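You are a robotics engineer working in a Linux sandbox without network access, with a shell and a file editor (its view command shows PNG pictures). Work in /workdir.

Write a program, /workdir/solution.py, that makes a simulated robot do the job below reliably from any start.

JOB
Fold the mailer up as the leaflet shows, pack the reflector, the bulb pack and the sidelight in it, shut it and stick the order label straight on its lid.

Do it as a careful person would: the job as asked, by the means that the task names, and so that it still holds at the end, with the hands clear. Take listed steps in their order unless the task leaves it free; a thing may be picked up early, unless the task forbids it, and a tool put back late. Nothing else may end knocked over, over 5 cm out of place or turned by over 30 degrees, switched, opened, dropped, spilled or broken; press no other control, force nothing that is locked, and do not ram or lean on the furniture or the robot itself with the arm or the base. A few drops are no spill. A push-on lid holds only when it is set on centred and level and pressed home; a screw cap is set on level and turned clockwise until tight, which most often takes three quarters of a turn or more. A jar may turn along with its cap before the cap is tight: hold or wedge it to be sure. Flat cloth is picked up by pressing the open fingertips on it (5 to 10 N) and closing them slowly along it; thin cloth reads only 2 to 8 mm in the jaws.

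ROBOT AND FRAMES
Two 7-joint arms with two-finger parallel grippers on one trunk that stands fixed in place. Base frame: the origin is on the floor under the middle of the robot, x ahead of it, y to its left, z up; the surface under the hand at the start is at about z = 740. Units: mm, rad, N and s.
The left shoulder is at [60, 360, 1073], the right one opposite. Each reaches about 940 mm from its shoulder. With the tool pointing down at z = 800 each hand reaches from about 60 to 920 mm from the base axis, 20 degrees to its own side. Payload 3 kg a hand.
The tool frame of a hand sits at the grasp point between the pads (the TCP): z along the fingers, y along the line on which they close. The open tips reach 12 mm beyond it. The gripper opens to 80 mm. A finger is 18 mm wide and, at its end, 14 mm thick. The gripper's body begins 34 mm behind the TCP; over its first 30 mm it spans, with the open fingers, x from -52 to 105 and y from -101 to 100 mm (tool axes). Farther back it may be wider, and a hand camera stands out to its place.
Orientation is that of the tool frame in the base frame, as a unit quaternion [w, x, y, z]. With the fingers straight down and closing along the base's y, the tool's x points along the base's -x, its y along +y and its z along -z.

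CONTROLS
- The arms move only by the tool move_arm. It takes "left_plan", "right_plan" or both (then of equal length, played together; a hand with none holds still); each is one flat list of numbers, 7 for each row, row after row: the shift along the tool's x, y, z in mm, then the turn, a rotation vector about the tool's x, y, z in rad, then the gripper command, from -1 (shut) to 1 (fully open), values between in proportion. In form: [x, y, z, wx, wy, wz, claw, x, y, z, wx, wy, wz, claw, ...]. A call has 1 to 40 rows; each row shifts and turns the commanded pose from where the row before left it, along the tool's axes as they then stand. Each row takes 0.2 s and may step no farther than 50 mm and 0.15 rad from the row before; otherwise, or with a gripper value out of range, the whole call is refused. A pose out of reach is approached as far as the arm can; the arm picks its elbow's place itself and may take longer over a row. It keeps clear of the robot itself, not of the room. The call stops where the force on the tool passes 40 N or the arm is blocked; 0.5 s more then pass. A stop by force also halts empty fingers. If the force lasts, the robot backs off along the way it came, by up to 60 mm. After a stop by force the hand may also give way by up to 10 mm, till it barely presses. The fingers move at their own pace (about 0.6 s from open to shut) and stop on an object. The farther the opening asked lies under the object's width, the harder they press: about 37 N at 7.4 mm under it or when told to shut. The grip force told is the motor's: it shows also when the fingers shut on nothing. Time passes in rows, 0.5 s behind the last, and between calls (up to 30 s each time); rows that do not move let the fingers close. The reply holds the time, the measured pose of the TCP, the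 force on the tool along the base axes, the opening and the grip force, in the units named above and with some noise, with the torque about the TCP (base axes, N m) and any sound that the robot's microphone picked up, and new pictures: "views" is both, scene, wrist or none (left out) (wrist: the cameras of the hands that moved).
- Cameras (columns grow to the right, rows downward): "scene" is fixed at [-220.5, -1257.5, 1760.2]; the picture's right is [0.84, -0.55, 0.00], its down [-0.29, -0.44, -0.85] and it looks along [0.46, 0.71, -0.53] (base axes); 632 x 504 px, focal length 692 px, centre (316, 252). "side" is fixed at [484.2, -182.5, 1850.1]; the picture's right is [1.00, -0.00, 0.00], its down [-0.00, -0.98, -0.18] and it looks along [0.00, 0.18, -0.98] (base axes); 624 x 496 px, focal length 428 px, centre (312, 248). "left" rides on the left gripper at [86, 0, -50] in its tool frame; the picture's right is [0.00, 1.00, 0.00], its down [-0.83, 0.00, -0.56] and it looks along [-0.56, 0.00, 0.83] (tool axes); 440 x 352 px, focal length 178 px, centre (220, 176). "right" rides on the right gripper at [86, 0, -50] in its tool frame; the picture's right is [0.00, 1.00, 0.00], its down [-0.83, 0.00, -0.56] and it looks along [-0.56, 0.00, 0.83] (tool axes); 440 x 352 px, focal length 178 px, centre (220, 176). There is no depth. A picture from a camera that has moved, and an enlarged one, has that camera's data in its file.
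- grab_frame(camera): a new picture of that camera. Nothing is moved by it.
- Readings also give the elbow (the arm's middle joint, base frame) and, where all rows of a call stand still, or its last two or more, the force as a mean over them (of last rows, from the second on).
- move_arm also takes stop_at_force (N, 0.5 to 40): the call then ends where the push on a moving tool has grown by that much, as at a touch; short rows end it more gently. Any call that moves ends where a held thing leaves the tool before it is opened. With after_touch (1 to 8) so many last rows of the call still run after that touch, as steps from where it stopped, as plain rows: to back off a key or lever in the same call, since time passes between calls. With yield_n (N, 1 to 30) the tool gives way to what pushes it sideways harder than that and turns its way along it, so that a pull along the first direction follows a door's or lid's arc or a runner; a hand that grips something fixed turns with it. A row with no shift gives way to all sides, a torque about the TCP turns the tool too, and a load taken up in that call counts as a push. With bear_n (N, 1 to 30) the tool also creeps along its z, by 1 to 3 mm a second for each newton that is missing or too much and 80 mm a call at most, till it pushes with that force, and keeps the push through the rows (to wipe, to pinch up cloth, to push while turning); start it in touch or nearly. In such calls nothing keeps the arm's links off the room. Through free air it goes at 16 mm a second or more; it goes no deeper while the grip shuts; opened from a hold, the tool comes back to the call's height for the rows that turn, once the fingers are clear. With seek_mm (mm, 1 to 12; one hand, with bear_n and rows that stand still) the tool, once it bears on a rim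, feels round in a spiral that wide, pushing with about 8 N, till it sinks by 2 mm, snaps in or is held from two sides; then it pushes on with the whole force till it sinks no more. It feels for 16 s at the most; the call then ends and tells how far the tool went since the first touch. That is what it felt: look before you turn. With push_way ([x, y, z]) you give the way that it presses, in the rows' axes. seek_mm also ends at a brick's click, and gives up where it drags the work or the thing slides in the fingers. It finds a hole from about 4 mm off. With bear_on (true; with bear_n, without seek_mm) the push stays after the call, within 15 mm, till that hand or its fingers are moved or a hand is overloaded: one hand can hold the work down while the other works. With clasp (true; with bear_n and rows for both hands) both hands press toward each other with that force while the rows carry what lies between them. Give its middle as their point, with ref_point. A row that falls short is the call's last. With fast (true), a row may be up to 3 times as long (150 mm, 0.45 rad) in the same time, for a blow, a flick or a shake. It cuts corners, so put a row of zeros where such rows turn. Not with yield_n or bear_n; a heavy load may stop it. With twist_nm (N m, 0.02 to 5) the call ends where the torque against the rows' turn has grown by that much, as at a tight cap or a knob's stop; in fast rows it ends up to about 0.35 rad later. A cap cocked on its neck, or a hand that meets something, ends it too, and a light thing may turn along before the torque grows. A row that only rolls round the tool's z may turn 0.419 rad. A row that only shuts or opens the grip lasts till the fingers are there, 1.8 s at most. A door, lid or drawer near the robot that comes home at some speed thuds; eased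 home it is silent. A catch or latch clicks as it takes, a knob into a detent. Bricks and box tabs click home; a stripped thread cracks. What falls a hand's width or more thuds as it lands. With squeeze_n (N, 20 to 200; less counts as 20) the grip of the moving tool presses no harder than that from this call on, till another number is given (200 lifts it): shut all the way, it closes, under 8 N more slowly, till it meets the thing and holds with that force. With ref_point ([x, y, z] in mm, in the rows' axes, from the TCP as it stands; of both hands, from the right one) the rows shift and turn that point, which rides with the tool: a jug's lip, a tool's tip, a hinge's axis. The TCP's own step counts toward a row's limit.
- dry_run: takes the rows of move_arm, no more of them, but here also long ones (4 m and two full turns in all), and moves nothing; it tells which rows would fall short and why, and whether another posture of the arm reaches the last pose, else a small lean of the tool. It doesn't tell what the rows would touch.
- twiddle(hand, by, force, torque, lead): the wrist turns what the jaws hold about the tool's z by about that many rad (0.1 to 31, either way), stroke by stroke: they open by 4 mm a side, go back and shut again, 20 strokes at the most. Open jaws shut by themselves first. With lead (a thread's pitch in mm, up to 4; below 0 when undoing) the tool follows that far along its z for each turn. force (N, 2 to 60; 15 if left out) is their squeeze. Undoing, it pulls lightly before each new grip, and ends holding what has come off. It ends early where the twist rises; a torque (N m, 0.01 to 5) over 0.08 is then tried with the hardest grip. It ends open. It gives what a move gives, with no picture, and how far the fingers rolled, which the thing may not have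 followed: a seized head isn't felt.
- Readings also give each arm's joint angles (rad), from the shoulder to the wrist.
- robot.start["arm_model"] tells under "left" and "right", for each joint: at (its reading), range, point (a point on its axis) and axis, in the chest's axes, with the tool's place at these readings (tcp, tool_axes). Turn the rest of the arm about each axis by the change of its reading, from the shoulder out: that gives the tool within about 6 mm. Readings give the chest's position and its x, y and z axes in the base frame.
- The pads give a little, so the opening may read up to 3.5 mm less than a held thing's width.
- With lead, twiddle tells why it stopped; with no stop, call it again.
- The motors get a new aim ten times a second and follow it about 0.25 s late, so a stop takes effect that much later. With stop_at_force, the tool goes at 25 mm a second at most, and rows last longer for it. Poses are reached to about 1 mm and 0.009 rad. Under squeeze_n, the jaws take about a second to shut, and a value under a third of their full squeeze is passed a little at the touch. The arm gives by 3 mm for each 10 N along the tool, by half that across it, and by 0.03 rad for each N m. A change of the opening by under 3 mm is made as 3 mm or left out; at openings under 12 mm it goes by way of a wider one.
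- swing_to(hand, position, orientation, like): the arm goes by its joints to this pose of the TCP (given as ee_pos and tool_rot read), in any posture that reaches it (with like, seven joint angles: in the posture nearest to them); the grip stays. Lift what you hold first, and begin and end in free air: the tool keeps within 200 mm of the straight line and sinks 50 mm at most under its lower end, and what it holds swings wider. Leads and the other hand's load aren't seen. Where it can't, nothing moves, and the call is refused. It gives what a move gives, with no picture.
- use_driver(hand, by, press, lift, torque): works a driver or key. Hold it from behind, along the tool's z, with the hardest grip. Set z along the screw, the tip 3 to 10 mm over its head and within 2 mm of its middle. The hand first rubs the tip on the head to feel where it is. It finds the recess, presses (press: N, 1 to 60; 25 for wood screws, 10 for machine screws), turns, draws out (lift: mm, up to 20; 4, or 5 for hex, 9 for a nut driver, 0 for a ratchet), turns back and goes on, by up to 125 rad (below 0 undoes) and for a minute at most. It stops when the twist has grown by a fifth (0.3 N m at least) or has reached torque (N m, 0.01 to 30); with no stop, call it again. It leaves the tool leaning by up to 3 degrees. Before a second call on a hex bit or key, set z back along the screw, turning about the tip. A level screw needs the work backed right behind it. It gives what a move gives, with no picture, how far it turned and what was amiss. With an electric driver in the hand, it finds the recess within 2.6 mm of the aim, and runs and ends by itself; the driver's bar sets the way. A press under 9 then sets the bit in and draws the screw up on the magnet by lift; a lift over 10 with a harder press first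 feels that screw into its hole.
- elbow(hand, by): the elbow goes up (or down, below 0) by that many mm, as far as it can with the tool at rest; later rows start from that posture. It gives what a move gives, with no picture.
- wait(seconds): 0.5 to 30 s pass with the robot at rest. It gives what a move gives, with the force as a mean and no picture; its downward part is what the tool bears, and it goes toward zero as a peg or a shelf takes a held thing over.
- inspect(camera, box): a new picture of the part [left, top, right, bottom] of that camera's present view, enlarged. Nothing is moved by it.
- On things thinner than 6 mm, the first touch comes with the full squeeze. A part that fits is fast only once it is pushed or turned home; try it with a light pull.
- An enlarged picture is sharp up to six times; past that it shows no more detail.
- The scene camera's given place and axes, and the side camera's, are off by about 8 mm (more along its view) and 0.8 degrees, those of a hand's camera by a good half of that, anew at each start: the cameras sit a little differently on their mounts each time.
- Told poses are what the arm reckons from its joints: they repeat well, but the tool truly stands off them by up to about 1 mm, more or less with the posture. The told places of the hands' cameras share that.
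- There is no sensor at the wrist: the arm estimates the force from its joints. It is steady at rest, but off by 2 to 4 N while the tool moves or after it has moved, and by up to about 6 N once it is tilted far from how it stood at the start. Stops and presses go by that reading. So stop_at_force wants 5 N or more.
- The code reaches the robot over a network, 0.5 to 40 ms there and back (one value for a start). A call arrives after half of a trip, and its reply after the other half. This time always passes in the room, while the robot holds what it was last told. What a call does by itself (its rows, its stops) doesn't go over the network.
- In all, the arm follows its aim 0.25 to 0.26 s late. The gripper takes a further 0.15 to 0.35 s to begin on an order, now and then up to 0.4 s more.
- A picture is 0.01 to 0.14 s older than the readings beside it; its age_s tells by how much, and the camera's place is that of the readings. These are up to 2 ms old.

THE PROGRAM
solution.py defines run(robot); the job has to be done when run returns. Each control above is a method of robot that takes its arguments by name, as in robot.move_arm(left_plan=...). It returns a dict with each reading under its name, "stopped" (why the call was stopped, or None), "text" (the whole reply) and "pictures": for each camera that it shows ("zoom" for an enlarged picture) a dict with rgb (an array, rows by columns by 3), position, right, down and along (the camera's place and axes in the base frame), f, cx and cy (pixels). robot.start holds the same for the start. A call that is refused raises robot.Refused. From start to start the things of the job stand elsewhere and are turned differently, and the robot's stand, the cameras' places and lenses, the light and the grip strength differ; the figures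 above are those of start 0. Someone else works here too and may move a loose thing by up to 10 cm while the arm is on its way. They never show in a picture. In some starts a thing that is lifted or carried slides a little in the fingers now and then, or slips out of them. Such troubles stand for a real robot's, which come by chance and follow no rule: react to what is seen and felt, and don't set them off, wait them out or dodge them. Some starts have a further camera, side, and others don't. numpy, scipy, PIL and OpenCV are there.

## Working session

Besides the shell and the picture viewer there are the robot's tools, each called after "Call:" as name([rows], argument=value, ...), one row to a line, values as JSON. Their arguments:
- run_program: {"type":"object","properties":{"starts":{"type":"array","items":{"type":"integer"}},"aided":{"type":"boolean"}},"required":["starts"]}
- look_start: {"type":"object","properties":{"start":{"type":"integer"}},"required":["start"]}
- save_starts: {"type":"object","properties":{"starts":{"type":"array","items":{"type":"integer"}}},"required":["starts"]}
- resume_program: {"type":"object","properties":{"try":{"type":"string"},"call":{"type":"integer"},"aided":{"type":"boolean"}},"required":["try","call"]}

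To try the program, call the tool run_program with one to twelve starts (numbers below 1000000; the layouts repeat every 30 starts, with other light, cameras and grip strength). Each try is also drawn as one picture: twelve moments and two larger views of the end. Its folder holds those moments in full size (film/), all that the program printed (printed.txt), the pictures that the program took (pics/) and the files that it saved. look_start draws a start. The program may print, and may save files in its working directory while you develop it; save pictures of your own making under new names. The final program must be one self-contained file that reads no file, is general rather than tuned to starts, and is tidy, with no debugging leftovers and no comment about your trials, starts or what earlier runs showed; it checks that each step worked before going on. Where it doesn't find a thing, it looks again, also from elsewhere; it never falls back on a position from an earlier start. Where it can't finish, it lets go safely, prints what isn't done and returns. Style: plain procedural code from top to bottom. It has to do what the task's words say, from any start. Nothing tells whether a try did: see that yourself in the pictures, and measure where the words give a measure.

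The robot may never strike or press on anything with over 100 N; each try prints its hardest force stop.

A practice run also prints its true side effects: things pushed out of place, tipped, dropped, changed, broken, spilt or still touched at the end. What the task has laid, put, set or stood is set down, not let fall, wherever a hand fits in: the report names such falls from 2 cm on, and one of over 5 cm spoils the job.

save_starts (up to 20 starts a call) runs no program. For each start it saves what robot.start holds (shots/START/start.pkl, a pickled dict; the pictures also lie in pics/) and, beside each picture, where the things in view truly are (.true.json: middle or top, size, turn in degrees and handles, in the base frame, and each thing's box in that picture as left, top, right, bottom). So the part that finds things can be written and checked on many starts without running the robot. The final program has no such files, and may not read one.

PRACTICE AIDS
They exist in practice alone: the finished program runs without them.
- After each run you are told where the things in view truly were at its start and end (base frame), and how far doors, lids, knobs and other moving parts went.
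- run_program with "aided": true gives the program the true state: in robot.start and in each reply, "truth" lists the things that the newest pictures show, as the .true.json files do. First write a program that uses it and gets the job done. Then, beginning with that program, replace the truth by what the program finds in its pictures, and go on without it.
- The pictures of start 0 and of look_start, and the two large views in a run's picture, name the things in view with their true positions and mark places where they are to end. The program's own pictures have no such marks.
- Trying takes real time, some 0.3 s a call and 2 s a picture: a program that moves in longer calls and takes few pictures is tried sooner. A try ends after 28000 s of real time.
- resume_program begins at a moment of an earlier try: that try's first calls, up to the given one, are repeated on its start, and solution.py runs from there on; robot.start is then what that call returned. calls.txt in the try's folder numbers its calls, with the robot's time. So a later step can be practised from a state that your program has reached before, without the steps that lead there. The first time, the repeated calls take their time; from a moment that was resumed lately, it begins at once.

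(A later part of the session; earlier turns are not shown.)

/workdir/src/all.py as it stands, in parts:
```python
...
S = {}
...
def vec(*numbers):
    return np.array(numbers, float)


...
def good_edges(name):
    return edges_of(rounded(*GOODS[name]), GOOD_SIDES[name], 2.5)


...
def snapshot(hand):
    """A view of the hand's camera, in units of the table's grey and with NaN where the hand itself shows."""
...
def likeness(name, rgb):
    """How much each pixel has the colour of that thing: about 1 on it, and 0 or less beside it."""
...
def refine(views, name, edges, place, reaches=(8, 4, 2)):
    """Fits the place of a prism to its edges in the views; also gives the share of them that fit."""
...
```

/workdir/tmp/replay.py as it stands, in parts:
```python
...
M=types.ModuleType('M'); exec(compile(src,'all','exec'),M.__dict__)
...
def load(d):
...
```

View /workdir/tmp/m.png

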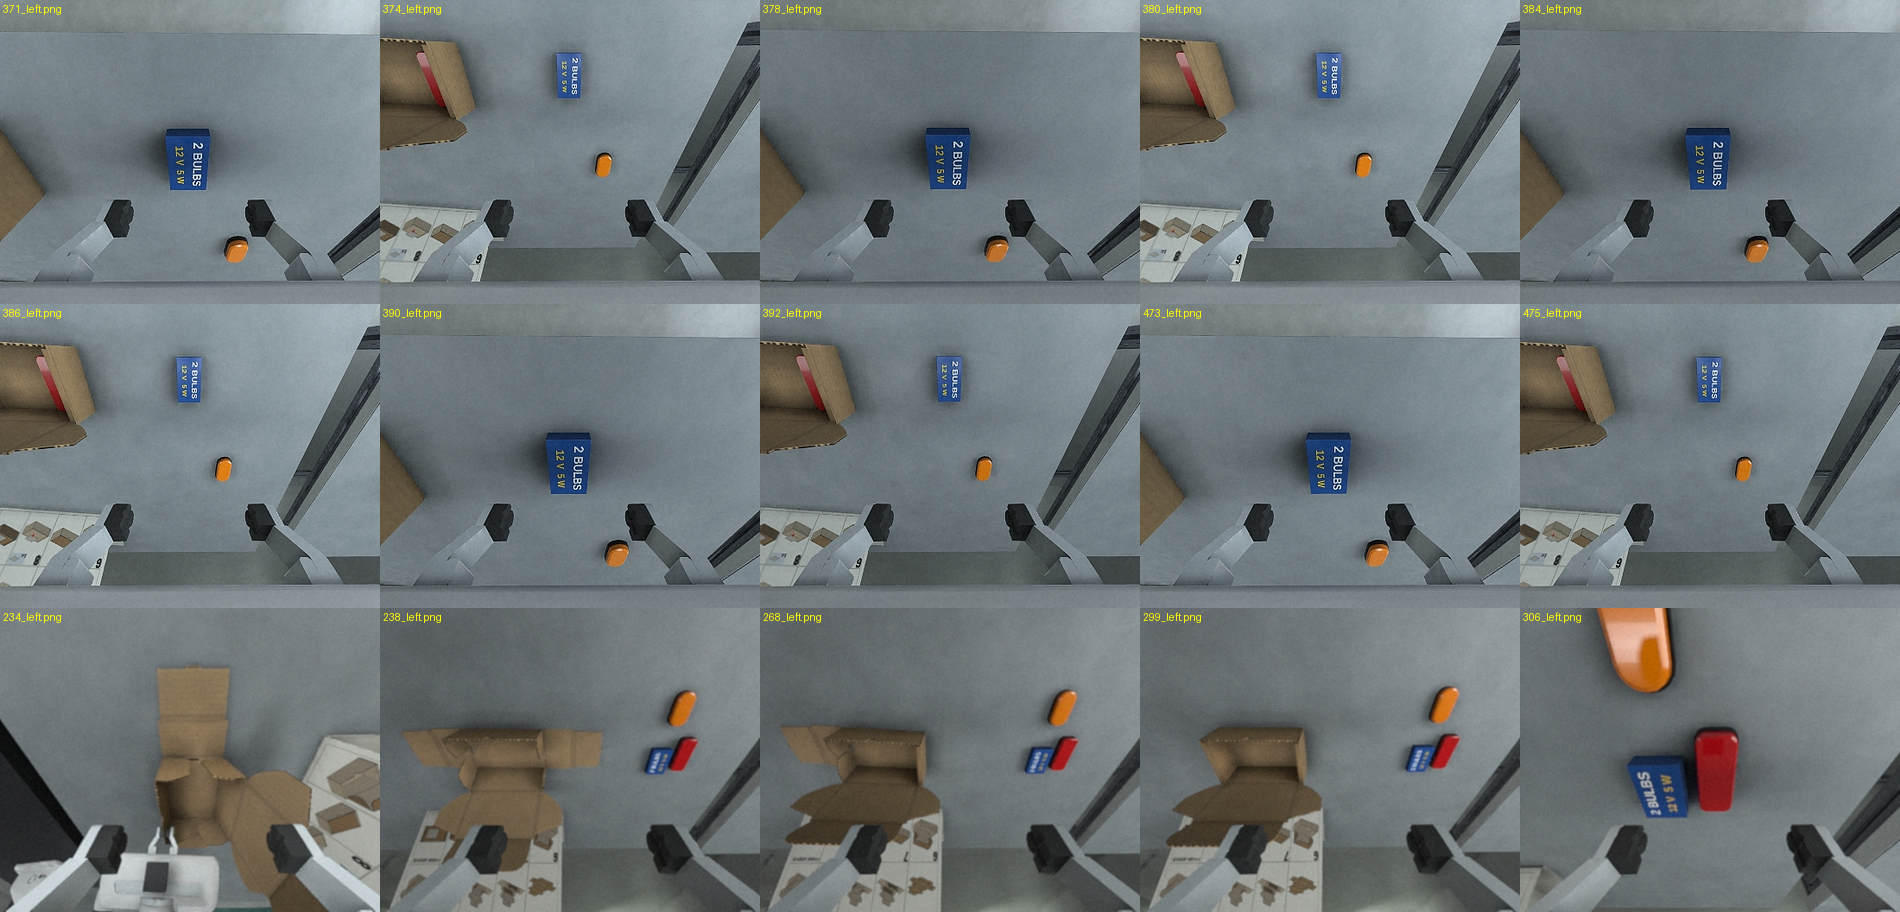

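```bash
cd /workdir && cat > tmp/bulb.py <<'E'
from replay import *
import cv2
d='/workdir/runs/094_start55'; load(d); S=M.S; R=S['robot']
R.f['left']=[d+'/pics/378_left.png']; v=M.snapshot('left')
print(S['grey'])
place=M.vec(559,275,0)
for reaches in ((14,6,3),(3,)):
    print(M.refine([v],'bulb pack',M.good_edges('bulb pack'),place,reaches))
L=M.likeness('bulb pack',v['rgb'])
print(np.round(L[185,183:252:2],1)); print(np.round(L[140:228:2,205],1))
print(np.round(v['rgb'][185,186:200],2).tolist())
E
python3 tmp/bulb.py
```

```text
{'left': array([115., 127., 131.], dtype=float32), 'right': array([122., 130., 131.], dtype=float32)}
(array([557.4, 274.9,   0. ]), np.float64(0.37209302325581395))
(array([557.4, 275. ,   0.1]), np.float64(0.37209302325581395))
[-0.   0.   0.   0.  -0.   0.3  1.2  1.3  1.3  1.3  1.  -0.1 -1.  -1.  -0.   1.1  1.4  1.4  1.4  1.3  1.2  0.8  0.2  0.2  0.3  0.5  1.3  1.4  1.4  0.9  0.1  0.1  0.1  0.1  0.1]
[ 0.1  0.   0.   0.   0.6  0.7  0.7  0.8  1.2  1.6  1.6  1.6  1.6  1.5  0.9 -1.  -0.7 -0.  -1.4  0.   1.1  1.3  0.9 -1.4  0.3  1.3  1.3  1.3  0.  -0.9  0.3  1.5  0.7  0.   0.7  1.   1.7  1.7  1.7
  1.3  0.1  0.1  0.   0. ]
[[0.4300000071525574, 0.41999998688697815, 0.4300000071525574], [0.41999998688697815, 0.41999998688697815, 0.4399999976158142], [0.4000000059604645, 0.38999998569488525, 0.4099999964237213], [0.3700000047683716, 0.3700000047683716, 0.3799999952316284], [0.36000001430511475, 0.36000001430511475, 0.3700000047683716], [0.36000001430511475, 0.3499999940395355, 0.3499999940395355], [0.3499999940395355, 0.36000001430511475, 0.3700000047683716], [0.28999999165534973, 0.33000001311302185, 0.41999998688697815], [0.23000000417232513, 0.3499999940395355, 0.5600000023841858], [0.1899999976158142, 0.3700000047683716, 0.6600000262260437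], [0.1899999976158142, 0.3799999952316284, 0.699999988079071], [0.18000000715255737, 0.3799999952316284, 0.699999988079071], [0.18000000715255737, 0.38999998569488525, 0.7300000190734863], [0.20999999344348907, 0.4099999964237213, 0.75]]
```

```bash
cd /workdir && wc -l src/all.py && sed -n 1,520p src/all.py
```

```text
1503 src/all.py
"""Folds the mailer, packs the three goods, shuts it and sticks the order label on its lid.

Lengths are in mm and angles in degrees. A pose is (position, axes, opening) of a hand in the base frame, and a place
is (x, y, yaw) of a thing on the table. The mailer's frame has its origin under the middle of the box's floor, X toward
its right wall, Y toward its lid and Z up. Card springs back, so creases are bent well past square and held a while.
"""
import re

import cv2
import numpy as np
from scipy.optimize import least_squares
from scipy.sparse import csr_matrix
from scipy.sparse.csgraph import dijkstra
from scipy.spatial.transform import Rotation

HANDS = ('left', 'right')
SIDE = {'left': 1, 'right': -1}
SHOULDER = {'left': np.array([60.0, 360.0]), 'right': np.array([60.0, -360.0])}
TABLE = 740.0

# What is known so far: the last reading, the poses asked of the hands ('aim'), the places of the things, and so on.
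S = {}


class Trouble(Exception):
    """A step did not work."""


def worked(action, *arguments, **options):
    """Does the action; False if it met trouble or tells so itself."""
    try:
        return action(*arguments, **options) is not False
    except (Trouble, S['robot'].Refused) as trouble:
        print(f'Trouble in {action.__name__}: {trouble}')
        log('TROUBLE', action.__name__, trouble)  # DEV
        return False


# ---------------------------------------------------------------------------------------------------------- geometry

def vec(*numbers):
    return np.array(numbers, float)


def sin(a):
    return np.sin(np.radians(a))


def cos(a):
    return np.cos(np.radians(a))


def wrap(a, middle=0.0, period=360.0):
    return (a - middle + period / 2) % period - period / 2 + middle


def heading(v):
    return np.degrees(np.arctan2(v[1], v[0]))


def rot_x(a):
    return np.array([[1, 0, 0], [0, cos(a), -sin(a)], [0, sin(a), cos(a)]])


def rot_y(a):
    return np.array([[cos(a), 0, sin(a)], [0, 1, 0], [-sin(a), 0, cos(a)]])


def rot_z(a):
    return np.array([[cos(a), -sin(a), 0], [sin(a), cos(a), 0], [0, 0, 1]])


def other(hand):
    return HANDS[1 - HANDS.index(hand)]


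def placed(points, place):
    """Points (x, y) of a thing's own frame in the base frame, with the thing at `place`."""
    return np.asarray(points, float) @ rot_z(place[2])[:2, :2].T + vec(*place[:2])


def lifted(points, z):
    """Points (x, y) at the height z over the table."""
    return np.concatenate([points, (TABLE + z + 0 * points[..., 0])[..., None]], -1)


def along(rows, step):
    """The rows, filled in so that their first column goes in steps of `step` at the most."""
    rows = np.array(rows, float)
    keys = np.linspace(rows[0, 0], rows[-1, 0], int(np.ceil((rows[-1, 0] - rows[0, 0]) / step)) + 1)
    return np.stack([np.interp(keys, rows[:, 0], column) for column in rows.T], 1)


def attitude(camera, lean=0.0, toward=0.0):
    """Fingers down, the camera at the heading `camera`, the wrist leant by `lean` to the heading `toward`."""
    return rot_z(toward) @ rot_y(lean) @ rot_z(camera - toward) @ np.diag([1.0, -1, -1])


def leant(camera, x, y):
    """The attitude whose lean is given as a level vector."""
    return attitude(camera, np.hypot(x, y), heading((x, y)))


def split_attitude(hand, R):
    """The camera's heading, within the range of this hand's wrist, and the lean as a level vector."""
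    lean, toward = np.degrees(np.arccos(np.clip(-R[2, 2], -1, 1))), heading(-R[:, 2])
    upright = rot_z(toward) @ rot_y(-lean) @ rot_z(-toward) @ R
    middle = SIDE[hand] * (120 + 60 * min(1, max(0, SIDE[hand] * lean * sin(toward) / 20)))
    return vec(wrap(heading(upright[:, 0]), middle), lean * cos(toward), lean * sin(toward))


def shifted(pose, by, opening=None):
    return pose[0] + vec(*by), pose[1], pose[2] if opening is None else opening


def backed(pose, distance):
    return shifted(pose, -distance * pose[1][:, 2])


def on_mailer(point, R, opening, finger=(0, 0, 12), side=1):
    """The pose that puts the tool's point `finger` at `point` of the mailer's frame; side -1 mirrors it."""
    x, y, yaw = S['mailer']
    p = vec(*point) - R @ vec(*finger)
    if side < 0:
        p, R = p * vec(-1, 1, 1), np.diag([-1.0, 1, 1]) @ R @ np.diag([1.0, -1, 1])
    return vec(x, y, TABLE) + rot_z(yaw) @ p, rot_z(yaw) @ R, opening


# -------------------------------------------------------------------------------------------------- moving the hands

def measured(hand):
    w, x, y, z = S['reading'][hand + '_tool_rot']
    return vec(*S['reading'][hand + '_ee_pos']), Rotation.from_quat([x, y, z, w]).as_matrix()


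def force(hand):
    return vec(*S['reading'][hand + '_contact_force'])


def width(hand):
    return S['reading'][hand + '_width']


def order(control, **arguments):
    """Calls one of the robot's controls, keeps its reading and counts the clicks that are heard."""
    S['reading'] = getattr(S['robot'], control)(**arguments)
    S['clicks'] += 'click' in S['reading']['text']
    S['n'] += 1  # DEV
    return S['reading']


def aim_where_they_are():
    S['aim'] = {hand: (*measured(hand), S['aim'][hand][2]) for hand in HANDS}


def fill_in(hand, way, step, turn):
    """The poses of `way`, with so many between them that each is one row."""
    p0, R0, _ = S['aim'][hand]
    poses = []
    for p1, R1, opening in way:
        spin = Rotation.from_matrix(R0.T @ R1).as_rotvec()
        n = int(max(1, np.ceil(np.linalg.norm(p1 - p0) / step - 1e-6), np.ceil(np.linalg.norm(spin) / turn)))
        poses += [(p0 + (p1 - p0) * t, R0 @ Rotation.from_rotvec(spin * t).as_matrix(), opening)
                  for t in np.arange(1, n + 1) / n]
        p0, R0 = p1, R1
    return poses


def plan_for(hand, poses):
    """The poses as the argument of move_arm."""
    plan = []
    for (p0, R0, _), (p1, R1, opening) in zip([S['aim'][hand]] + poses, poses):
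        plan += [*(R0.T @ (p1 - p0)), *Rotation.from_matrix(R0.T @ R1).as_rotvec(), np.clip(opening / 40 - 1, -1, 1)]
    return [float(x) for x in plan]


def move_both(ways, step=45.0, turn=0.14, jolts=2):
    """Moves the hands along their ways together, and goes on after so many stops; one more is a Trouble."""
    while ways:
        ways = {hand: fill_in(hand, way, step, turn) for hand, way in ways.items()}
        count = max(len(way) for way in ways.values())
        ways = {hand: way + way[-1:] * (count - len(way)) for hand, way in ways.items()}
        done = min(count, 40)
        reply = order('move_arm', **{hand + '_plan': plan_for(hand, way[:done]) for hand, way in ways.items()})
        stop, short = reply['stopped'], 'out of reach' in reply['text']
        row = re.search(r'(?:stopped in|the arm can:) row (\d+)', reply['text'])
        done = min(done, int(row.group(1))) if row else done
        if stop:
            ways = {hand: ways.get(hand, [S['aim'][hand]] * count) for hand in HANDS}
        for hand, way in ways.items():
            S['aim'][hand] = way[done - 1]
            note(hand)  # DEV
            if stop or short:
                S['aim'][hand] = (*measured(hand), way[done - 1][2])
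        if short or stop and 'left the tool' not in stop:
            jolts -= 1
        missing = max(np.linalg.norm(S['aim'][hand][0] - way[-1][0]) for hand, way in ways.items())
        if jolts < 0 or short and done == count and missing > 15:
            raise Trouble('a pose is out of reach' if short else 'the arm met something')
        done = max(done - 2, 0) if stop else done
        ways = {hand: way[done:] for hand, way in ways.items() if done < count}


def move(hand, way, **options):
    move_both({hand: way}, **options)


def grip(hand, opening):
    move(hand, [(*S['aim'][hand][:2], opening)])


def lower(hand, pose):
    """Goes slowly to `pose`; False if a light touch ends it earlier."""
    order('move_arm', **{hand + '_plan': plan_for(hand, fill_in(hand, [pose], 5, 0.1))}, stop_at_force=10)
    note(hand)  # DEV
    if S['reading']['stopped']:
        aim_where_they_are()
        return False
    S['aim'][hand] = pose
    return True


def way_over(hand, pose, height):
    """A way up to `height` over the table, across with the wrist turning within its range, and down to `pose`."""
    p0, R0, opening = S['aim'][hand]
    a, b = (vec(p[0], p[1], max(p[2], TABLE + height)) for p in (p0, pose[0]))
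    start, end = split_attitude(hand, R0), split_attitude(hand, pose[1])
    n = int(max(np.linalg.norm(b - a) / 42, np.linalg.norm(end - start) / 7.2)) + 1
    across = [(a + (b - a) * t, leant(*(start + (end - start) * t)), pose[2]) for t in np.arange(1, n + 1) / n]
    return [(a, R0, opening)] + across + [pose]


def travel_both(poses, height):
    """Takes the hands through free air to their poses, and sets the reckoning of these by the readings."""
    move_both({hand: way_over(hand, pose, height) for hand, pose in poses.items()})
    for hand, (aim, axes, opening) in poses.items():
        p, R = measured(hand)
        S['aim'][hand] = (p + np.clip((aim - p) / 2, -0.5, 0.5), axes if np.trace(R.T @ axes) > 2.9998 else R, opening)


def travel(hand, pose, height=120.0):
    travel_both({hand: pose}, height)


def withdraw(hand, height=130.0, away=(0, 0, 10)):
    """Takes the hand `away` from the work, up, and out to its own side."""
    p, R, opening = shifted(S['aim'][hand], away)
    z = max(p[2], TABLE + height)
    aside = vec(np.clip(p[0], 480, 650), S['mailer'][1] + 310 * SIDE[hand], z)
    move(hand, [(p, R, opening), (vec(p[0], p[1], z), R, opening), (aside, R, opening)])


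def rest_pose(hand):
    return vec(490, S['mailer'][1] + 340 * SIDE[hand], TABLE + 290), attitude(180), 80


def unwind(hand):
    """Swings an arm that is high in free air to its rest, into an untwisted posture."""
    if measured(hand)[0][2] < TABLE + 220:
        raise Trouble('the hand is too low to swing')
    p, R, _ = rest_pose(hand)
    order('swing_to', hand=hand, position=p.tolist(), like=[0, -0.25, 0, 2.45, 0, 0.95, 0],
          orientation=np.roll(Rotation.from_matrix(R).as_quat(), 1).tolist())
    aim_where_they_are()


def rest(*hands):
    """Takes the hands out to their sides."""
    arrived = worked(travel_both, {hand: rest_pose(hand) for hand in hands}, 290)
    for hand in hands:
        joints = vec(*S['reading'][hand + '_joint angles'])
        if not arrived:
            unwind(hand)
        elif np.abs(joints[[0, 2, 4]]).max() > 0.5 or joints[5] < 0:
            worked(unwind, hand)


def feel_table(poses):
    """Touches the table with fingertips that stand on it at `poses`, and tells how much higher it is for each hand."""
    move_both({hand: [shifted(pose, (0, 0, 3))] for hand, pose in poses.items()})
    for hand in poses:
        p, R, opening = S['aim'][hand]
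        S['aim'][hand] = (vec(p[0], p[1], measured(hand)[0][2]), R, opening)
    move_both({hand: [shifted(pose, (0, 0, -1.2))] for hand, pose in poses.items()}, step=0.6)
    heights = {hand: measured(hand)[0][2] - pose[0][2] for hand, pose in poses.items()}
    log('    table', [round(float(z), 1) for z in heights.values()])  # DEV
    move_both({hand: [shifted(pose, (0, 0, 3.5))] for hand, pose in poses.items()})
    if max(heights.values()) > 2:
        raise Trouble('a finger came down on the card')
    return heights


def press(hand, newtons, free):
    """Goes on down till the hand presses with that force; `free` is what it read in free air."""
    for _ in range(4):
        missing = newtons - (force(hand) - free)[2]
        if missing < 2:
            break
        move(hand, [shifted(S['aim'][hand], (0, 0, -min(missing / 3, 2.5)))])


# ------------------------------------------------------------------------------------------ the shapes of the things

def mirrored(half):
    return np.array(half + [(-x, y) for x, y in half[::-1]], float)


def rounded(length, breadth, radius):
    """The outline of a rectangle with round corners."""
    corners = vec(length / 2 - radius, breadth / 2 - radius) * [(1, -1), (1, 1), (-1, 1), (-1, -1)]
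    return np.array([(x + radius * cos(90 * k + a), y + radius * sin(90 * k + a))
                     for k, (x, y) in enumerate(corners) for a in (-90, -60, -30, 0)])


def edges_of(outline, heights=(2.3, 3), spacing=4.0):
    """Rows (x, y, nx, ny, foot, top): points on the sides of a prism, whose outline runs counterclockwise."""
    rows = []
    for a, b in zip(outline, np.roll(outline, -1, 0)):
        length = np.linalg.norm(b - a)
        way, count = (b - a) / length, int(length / spacing)
        rows += [(*(a + way * length * (k + 0.5) / count), way[1], -way[0], *heights) for k in range(count)]
    return np.array(rows)


# The flat blank, its middle, and how far its creases lie from the middle of the floor.
BLANK = mirrored([(12, -114.7), (80, -114.7), (109, -110.6), (132.6, -96.5), (132, -52.6), (149.5, -53.3), (155, -49),
                  (219.7, -45.9), (219.7, 45.9), (155, 49), (149.5, 53.3), (132, 52.6), (132.6, 96.5), (108, 111),
                  (87, 111.5), (77, 117.2), (97.6, 123.5), (113, 135.7), (131.1, 158.8), (131.1, 188.8), (80, 207.2),
                  (72.6, 218), (72.5, 253.3), (66.3, 265.3), (54.2, 271.4)])
MIDDLE = vec(0, 41.5)
SIDE_CREASE, LONG_CREASE, FLAP_CREASE = 88.2, 51.5, 214.2
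BOX_HEIGHT = 66.0
CREASING_TIME = 8

# Length, breadth and corner radius of the goods, and the heights between which their sides show.
GOODS = {'reflector': (87.3, 33, 8.3), 'bulb pack': (70.5, 44, 1), 'sidelight': (68.5, 32.7, 16.3)}
GOOD_SIDES = {'reflector': (10.4, 15), 'bulb pack': (5, 16.5), 'sidelight': (9.8, 14.3)}

# The label, how high the feeder offers it, and the feeder in the label's frame.
LABEL = rounded(76, 58, 1)
LABEL_HEIGHT = 75.5
LABEL_EDGES = edges_of(LABEL, (LABEL_HEIGHT, LABEL_HEIGHT))
FEEDER_MIDDLE, FEEDER_SIZE = vec(0, 42), vec(124, 142)


def good_edges(name):
    return edges_of(rounded(*GOODS[name]), GOOD_SIDES[name], 2.5)


def mailer_edges():
    """Those edges of the mailer that have a sure place, as far as it is folded."""
    edges, box = edges_of(BLANK), edges_of(rounded(179.4, 105, 0.1), (0.5, 65))
    for part, out in {'front wall': (0, -1), 'back wall': (0, 1), 'left wall': (-1, 0), 'right wall': (1, 0)}.items():
        if part in S['folded']:
            edges = edges[edges[:, :2] @ out < (SIDE_CREASE + 2 if out[0] else LONG_CREASE + 2.3)]
            if part != 'back wall' or 'lid' in S['folded']:
                edges = np.r_[edges, box[box[:, 2:4] @ out > 0.9]]
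    return edges


# ---------------------------------------------------------------------------------------------- reading the pictures

# The table as a map of 4 mm cells, each with its (x, y).
MAP = np.stack(np.meshgrid(np.arange(100.0, 1150, 4), np.arange(-800.0, 700, 4), indexing='ij'), -1)


def snapshot(hand):
    """A view of the hand's camera, in units of the table's grey and with NaN where the hand itself shows."""
    picture = S['robot'].grab_frame(camera=hand)['pictures'][hand]
    S['n'] += 1  # DEV
    rgb = picture['rgb'].astype(np.float32) + 1
    rgb[226:, :158] = rgb[226:, 276:] = rgb[300:] = np.nan
    if hand not in S['grey']:
        S['grey'][hand] = np.median(rgb[(np.abs(np.log(rgb[..., 0] / rgb[..., 2])) < 0.27) & (rgb[..., 1] > 60)], 0)
    axes = np.array([picture['right'], picture['down'], picture['along']]).T
    return dict(picture, hand=hand, rgb=rgb / S['grey'][hand], axes=axes, position=vec(*picture['position']))


def camera_of(view):
    """The camera's place and axes, corrected for the way that it sits on its mount."""
    shift, turn = np.split(S['mount'][view['hand']], 2)
    return view['position'] + view['axes'] @ shift, view['axes'] @ Rotation.from_rotvec(np.radians(turn)).as_matrix()


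def project(view, points):
    position, axes = camera_of(view)
    q = (points - position) @ axes
    return vec(view['cx'], view['cy']) + view['f'] * q[..., :2] / np.maximum(q[..., 2:], 1)


def sample(image, uv):
    uv = (np.clip(uv, -9, 9999) - 0.5).astype(np.float32)
    return cv2.remap(image, uv[..., 0], uv[..., 1], cv2.INTER_LINEAR, borderValue=[np.nan] * 3)


def colours_at(view, points):
    return sample(view['rgb'], project(view, points))


def likeness(name, rgb):
    """How much each pixel has the colour of that thing: about 1 on it, and 0 or less beside it."""
    r, g, b = np.moveaxis(rgb, -1, 0)
    if name == 'reflector':
        return (r - 2.5 * g + 1.5 * b) / 0.5
    if name == 'bulb pack':
        return (b - r) / 0.4
    if name == 'sidelight':
        lit = np.minimum((r - 1.6) / 0.3, np.minimum(r - g - 0.1, g - b) / 0.1)
        return np.maximum(np.minimum(r - g - 0.3, g - b) / 0.35, lit)
    if name == 'label':
        return np.minimum((r - 1) / 0.5, (r - b) / 0.1 + 0.3) * (r < 1.35 * b)
    if name == 'leaflet':
        return (r - b) / 0.2
    return (r - b) / 0.48 * ((r < 1.55 * g) & (g < 1.9 * b))


def votes_of(views, name, z, print_cells=1):
    """For each cell of the map, from -1 to 1: do the views show the thing there, at height z? Print is closed over."""
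    maps = [colours_at(view, lifted(MAP, z)) for view in views]
    seen = sum(np.isfinite(rgb[..., 0]) for rgb in maps)
    votes = (2.0 * sum(likeness(name, rgb) > 0.5 for rgb in maps) - seen) / np.maximum(seen, 1)
    return cv2.morphologyEx(votes, cv2.MORPH_CLOSE, np.ones((print_cells, print_cells)))


def match(votes, outline, yaws, rim=3):
    """The place where `outline` best covers the map's votes, and how well."""
    half = int(np.linalg.norm(outline, axis=1).max() / 4) + rim + 1
    padded = cv2.copyMakeBorder(votes.astype(np.float32), *[half] * 4, cv2.BORDER_CONSTANT, value=0)
    disc = cv2.getStructuringElement(cv2.MORPH_ELLIPSE, (2 * rim + 1, 2 * rim + 1))
    fits = []
    for yaw in yaws:
        inside = np.zeros((2 * half + 1, 2 * half + 1), np.float32)
        cv2.fillPoly(inside, [np.int32(16 * (placed(outline, (0, 0, yaw))[:, ::-1] / 4 + half))], 1, shift=4)
        pattern = 2 * inside - cv2.dilate(inside, disc)
        scores = cv2.matchTemplate(padded, pattern, cv2.TM_CCORR) / np.abs(pattern).sum()
        fits.append((vec(*MAP[np.unravel_index(scores.argmax(), scores.shape)], yaw), scores.max()))
    return max(fits, key=lambda fit: fit[1])


def outline_height(view, edges, points, out):
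    """A side that faces the camera ends at its foot, any other at its top."""
    return np.where(((camera_of(view)[0][:2] - points) * out).sum(-1) > 0, edges[:, 4], edges[:, 5])


def find_edges(view, name, edges, place, reach):
    """Where the thing ends in the picture, within `reach` pixels of these edges: rows (x, y, z, u, v, nu, nv)."""
    points, out = placed(edges[:, :2], place), placed(edges[:, 2:4], (0, 0, place[2]))
    z = outline_height(view, edges, points, out)
    uv = project(view, lifted(points, z))
    tangent = project(view, lifted(points + out[:, ::-1] * (-1, 1), z)) - uv
    normal = tangent[:, ::-1] * (-1, 1) / (np.linalg.norm(tangent, axis=1, keepdims=True) + 1e-9)
    steps = np.arange(-reach - 4, reach + 4.1, 0.5)
    profiles = sample(likeness(name, view['rgb']), uv[:, None] + steps[:, None] * normal[:, None])
    windows = np.lib.stride_tricks.sliding_window_view(profiles, 17, 1)
    bare_beyond = windows[..., 13:].mean(2) < 0.4
    falls = np.nan_to_num((windows[..., 4:8].mean(2) - windows[..., 9:13].mean(2)) * bare_beyond)
    best = falls.argmax(1)
    window = windows[np.arange(len(best)), best]
    inner, outer = window[:, 1:4].mean(1), window[:, 13:16].mean(1)
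    good = (inner - outer > 0.35) & (falls.max(1) > 0.2) & np.isfinite(window).all(1)
    shift = steps[best + 4] - 0.25 + 0.5 * (window[:, 4:13] - outer[:, None]).sum(1) / np.maximum(inner - outer, 0.1)
    return np.c_[edges[:, :2], z, uv + shift[:, None] * normal, normal][good]


def misses(views, found, place):
    """How far, in pixels, the edges of a thing at `place` lie from those that were found in the views."""
    pixels = []
    for view, rows in zip(views, found):
        expected = project(view, lifted(placed(rows[:, :2], place), rows[:, 2]))
        pixels.append(((expected - rows[:, 3:5]) * rows[:, 5:]).sum(1))
    return np.concatenate(pixels)


def softened(pixels):
    """Gives stray edges little weight in a fit."""
    return pixels / np.sqrt(1 + np.abs(pixels) / 0.3)


def refine(views, name, edges, place, reaches=(8, 4, 2)):
    """Fits the place of a prism to its edges in the views; also gives the share of them that fit."""
    def residuals(x):
        return np.r_[softened(misses(views, found, x)), 0.01 * (x - start)]

    for reach in reaches:
        found, start = [find_edges(view, name, edges, place, reach) for view in views], vec(*place)
        place = least_squares(residuals, start, max_nfev=15).x
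    return place, (np.abs(misses(views, found, place)) < 1.5).sum() / len(edges) / len(views)


def calibrate(views, place):
    """Fits the place of the flat blank and the mounts of both cameras to the views."""
    def residuals(x):
        S['mount'] = {'left': x[3:9], 'right': x[9:]}
        return np.r_[softened(misses(views, found, x[:3])), 0.3 * x[3:] / np.tile([4, 4, 7, 0.5, 0.5, 0.5], 2)]

    x = np.r_[place, S['mount']['left'], S['mount']['right']]
    for reach in (10, 4, 2):
        found = [find_edges(view, 'card', edges_of(BLANK), x[:3], reach) for view in views]
        x = least_squares(residuals, x, x_scale='jac', max_nfev=12).x
        residuals(x)
    return x[:3]


def search_card(views, edges, place):
    """For each of some turns, the place near `place` where the most edges have card on their inner side alone."""
    shifts = np.mgrid[-128:129:8.0, -128:129:8.0].reshape(2, -1).T
    guesses = []
    for yaw in place[2] + np.arange(-42, 43, 6):
        points, out = placed(edges[:, :2], (*place[:2], yaw)) + shifts[:, None], placed(edges[:, 2:4], (0, 0, yaw))
        scores = 0
        for view in views:
            z = outline_height(view, edges, points, out)
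            inner, outer = (likeness('card', colours_at(view, lifted(points + way * out, z))) for way in (-8, 8))
            scores += ((inner > 0.4) & (outer < 0.4)).sum(1)
        guesses.append(vec(*(place[:2] + shifts[scores.argmax()]), yaw))
    return guesses


def find_good(views, name):
    on_table = MAP[..., 1] < S['left edge']
```

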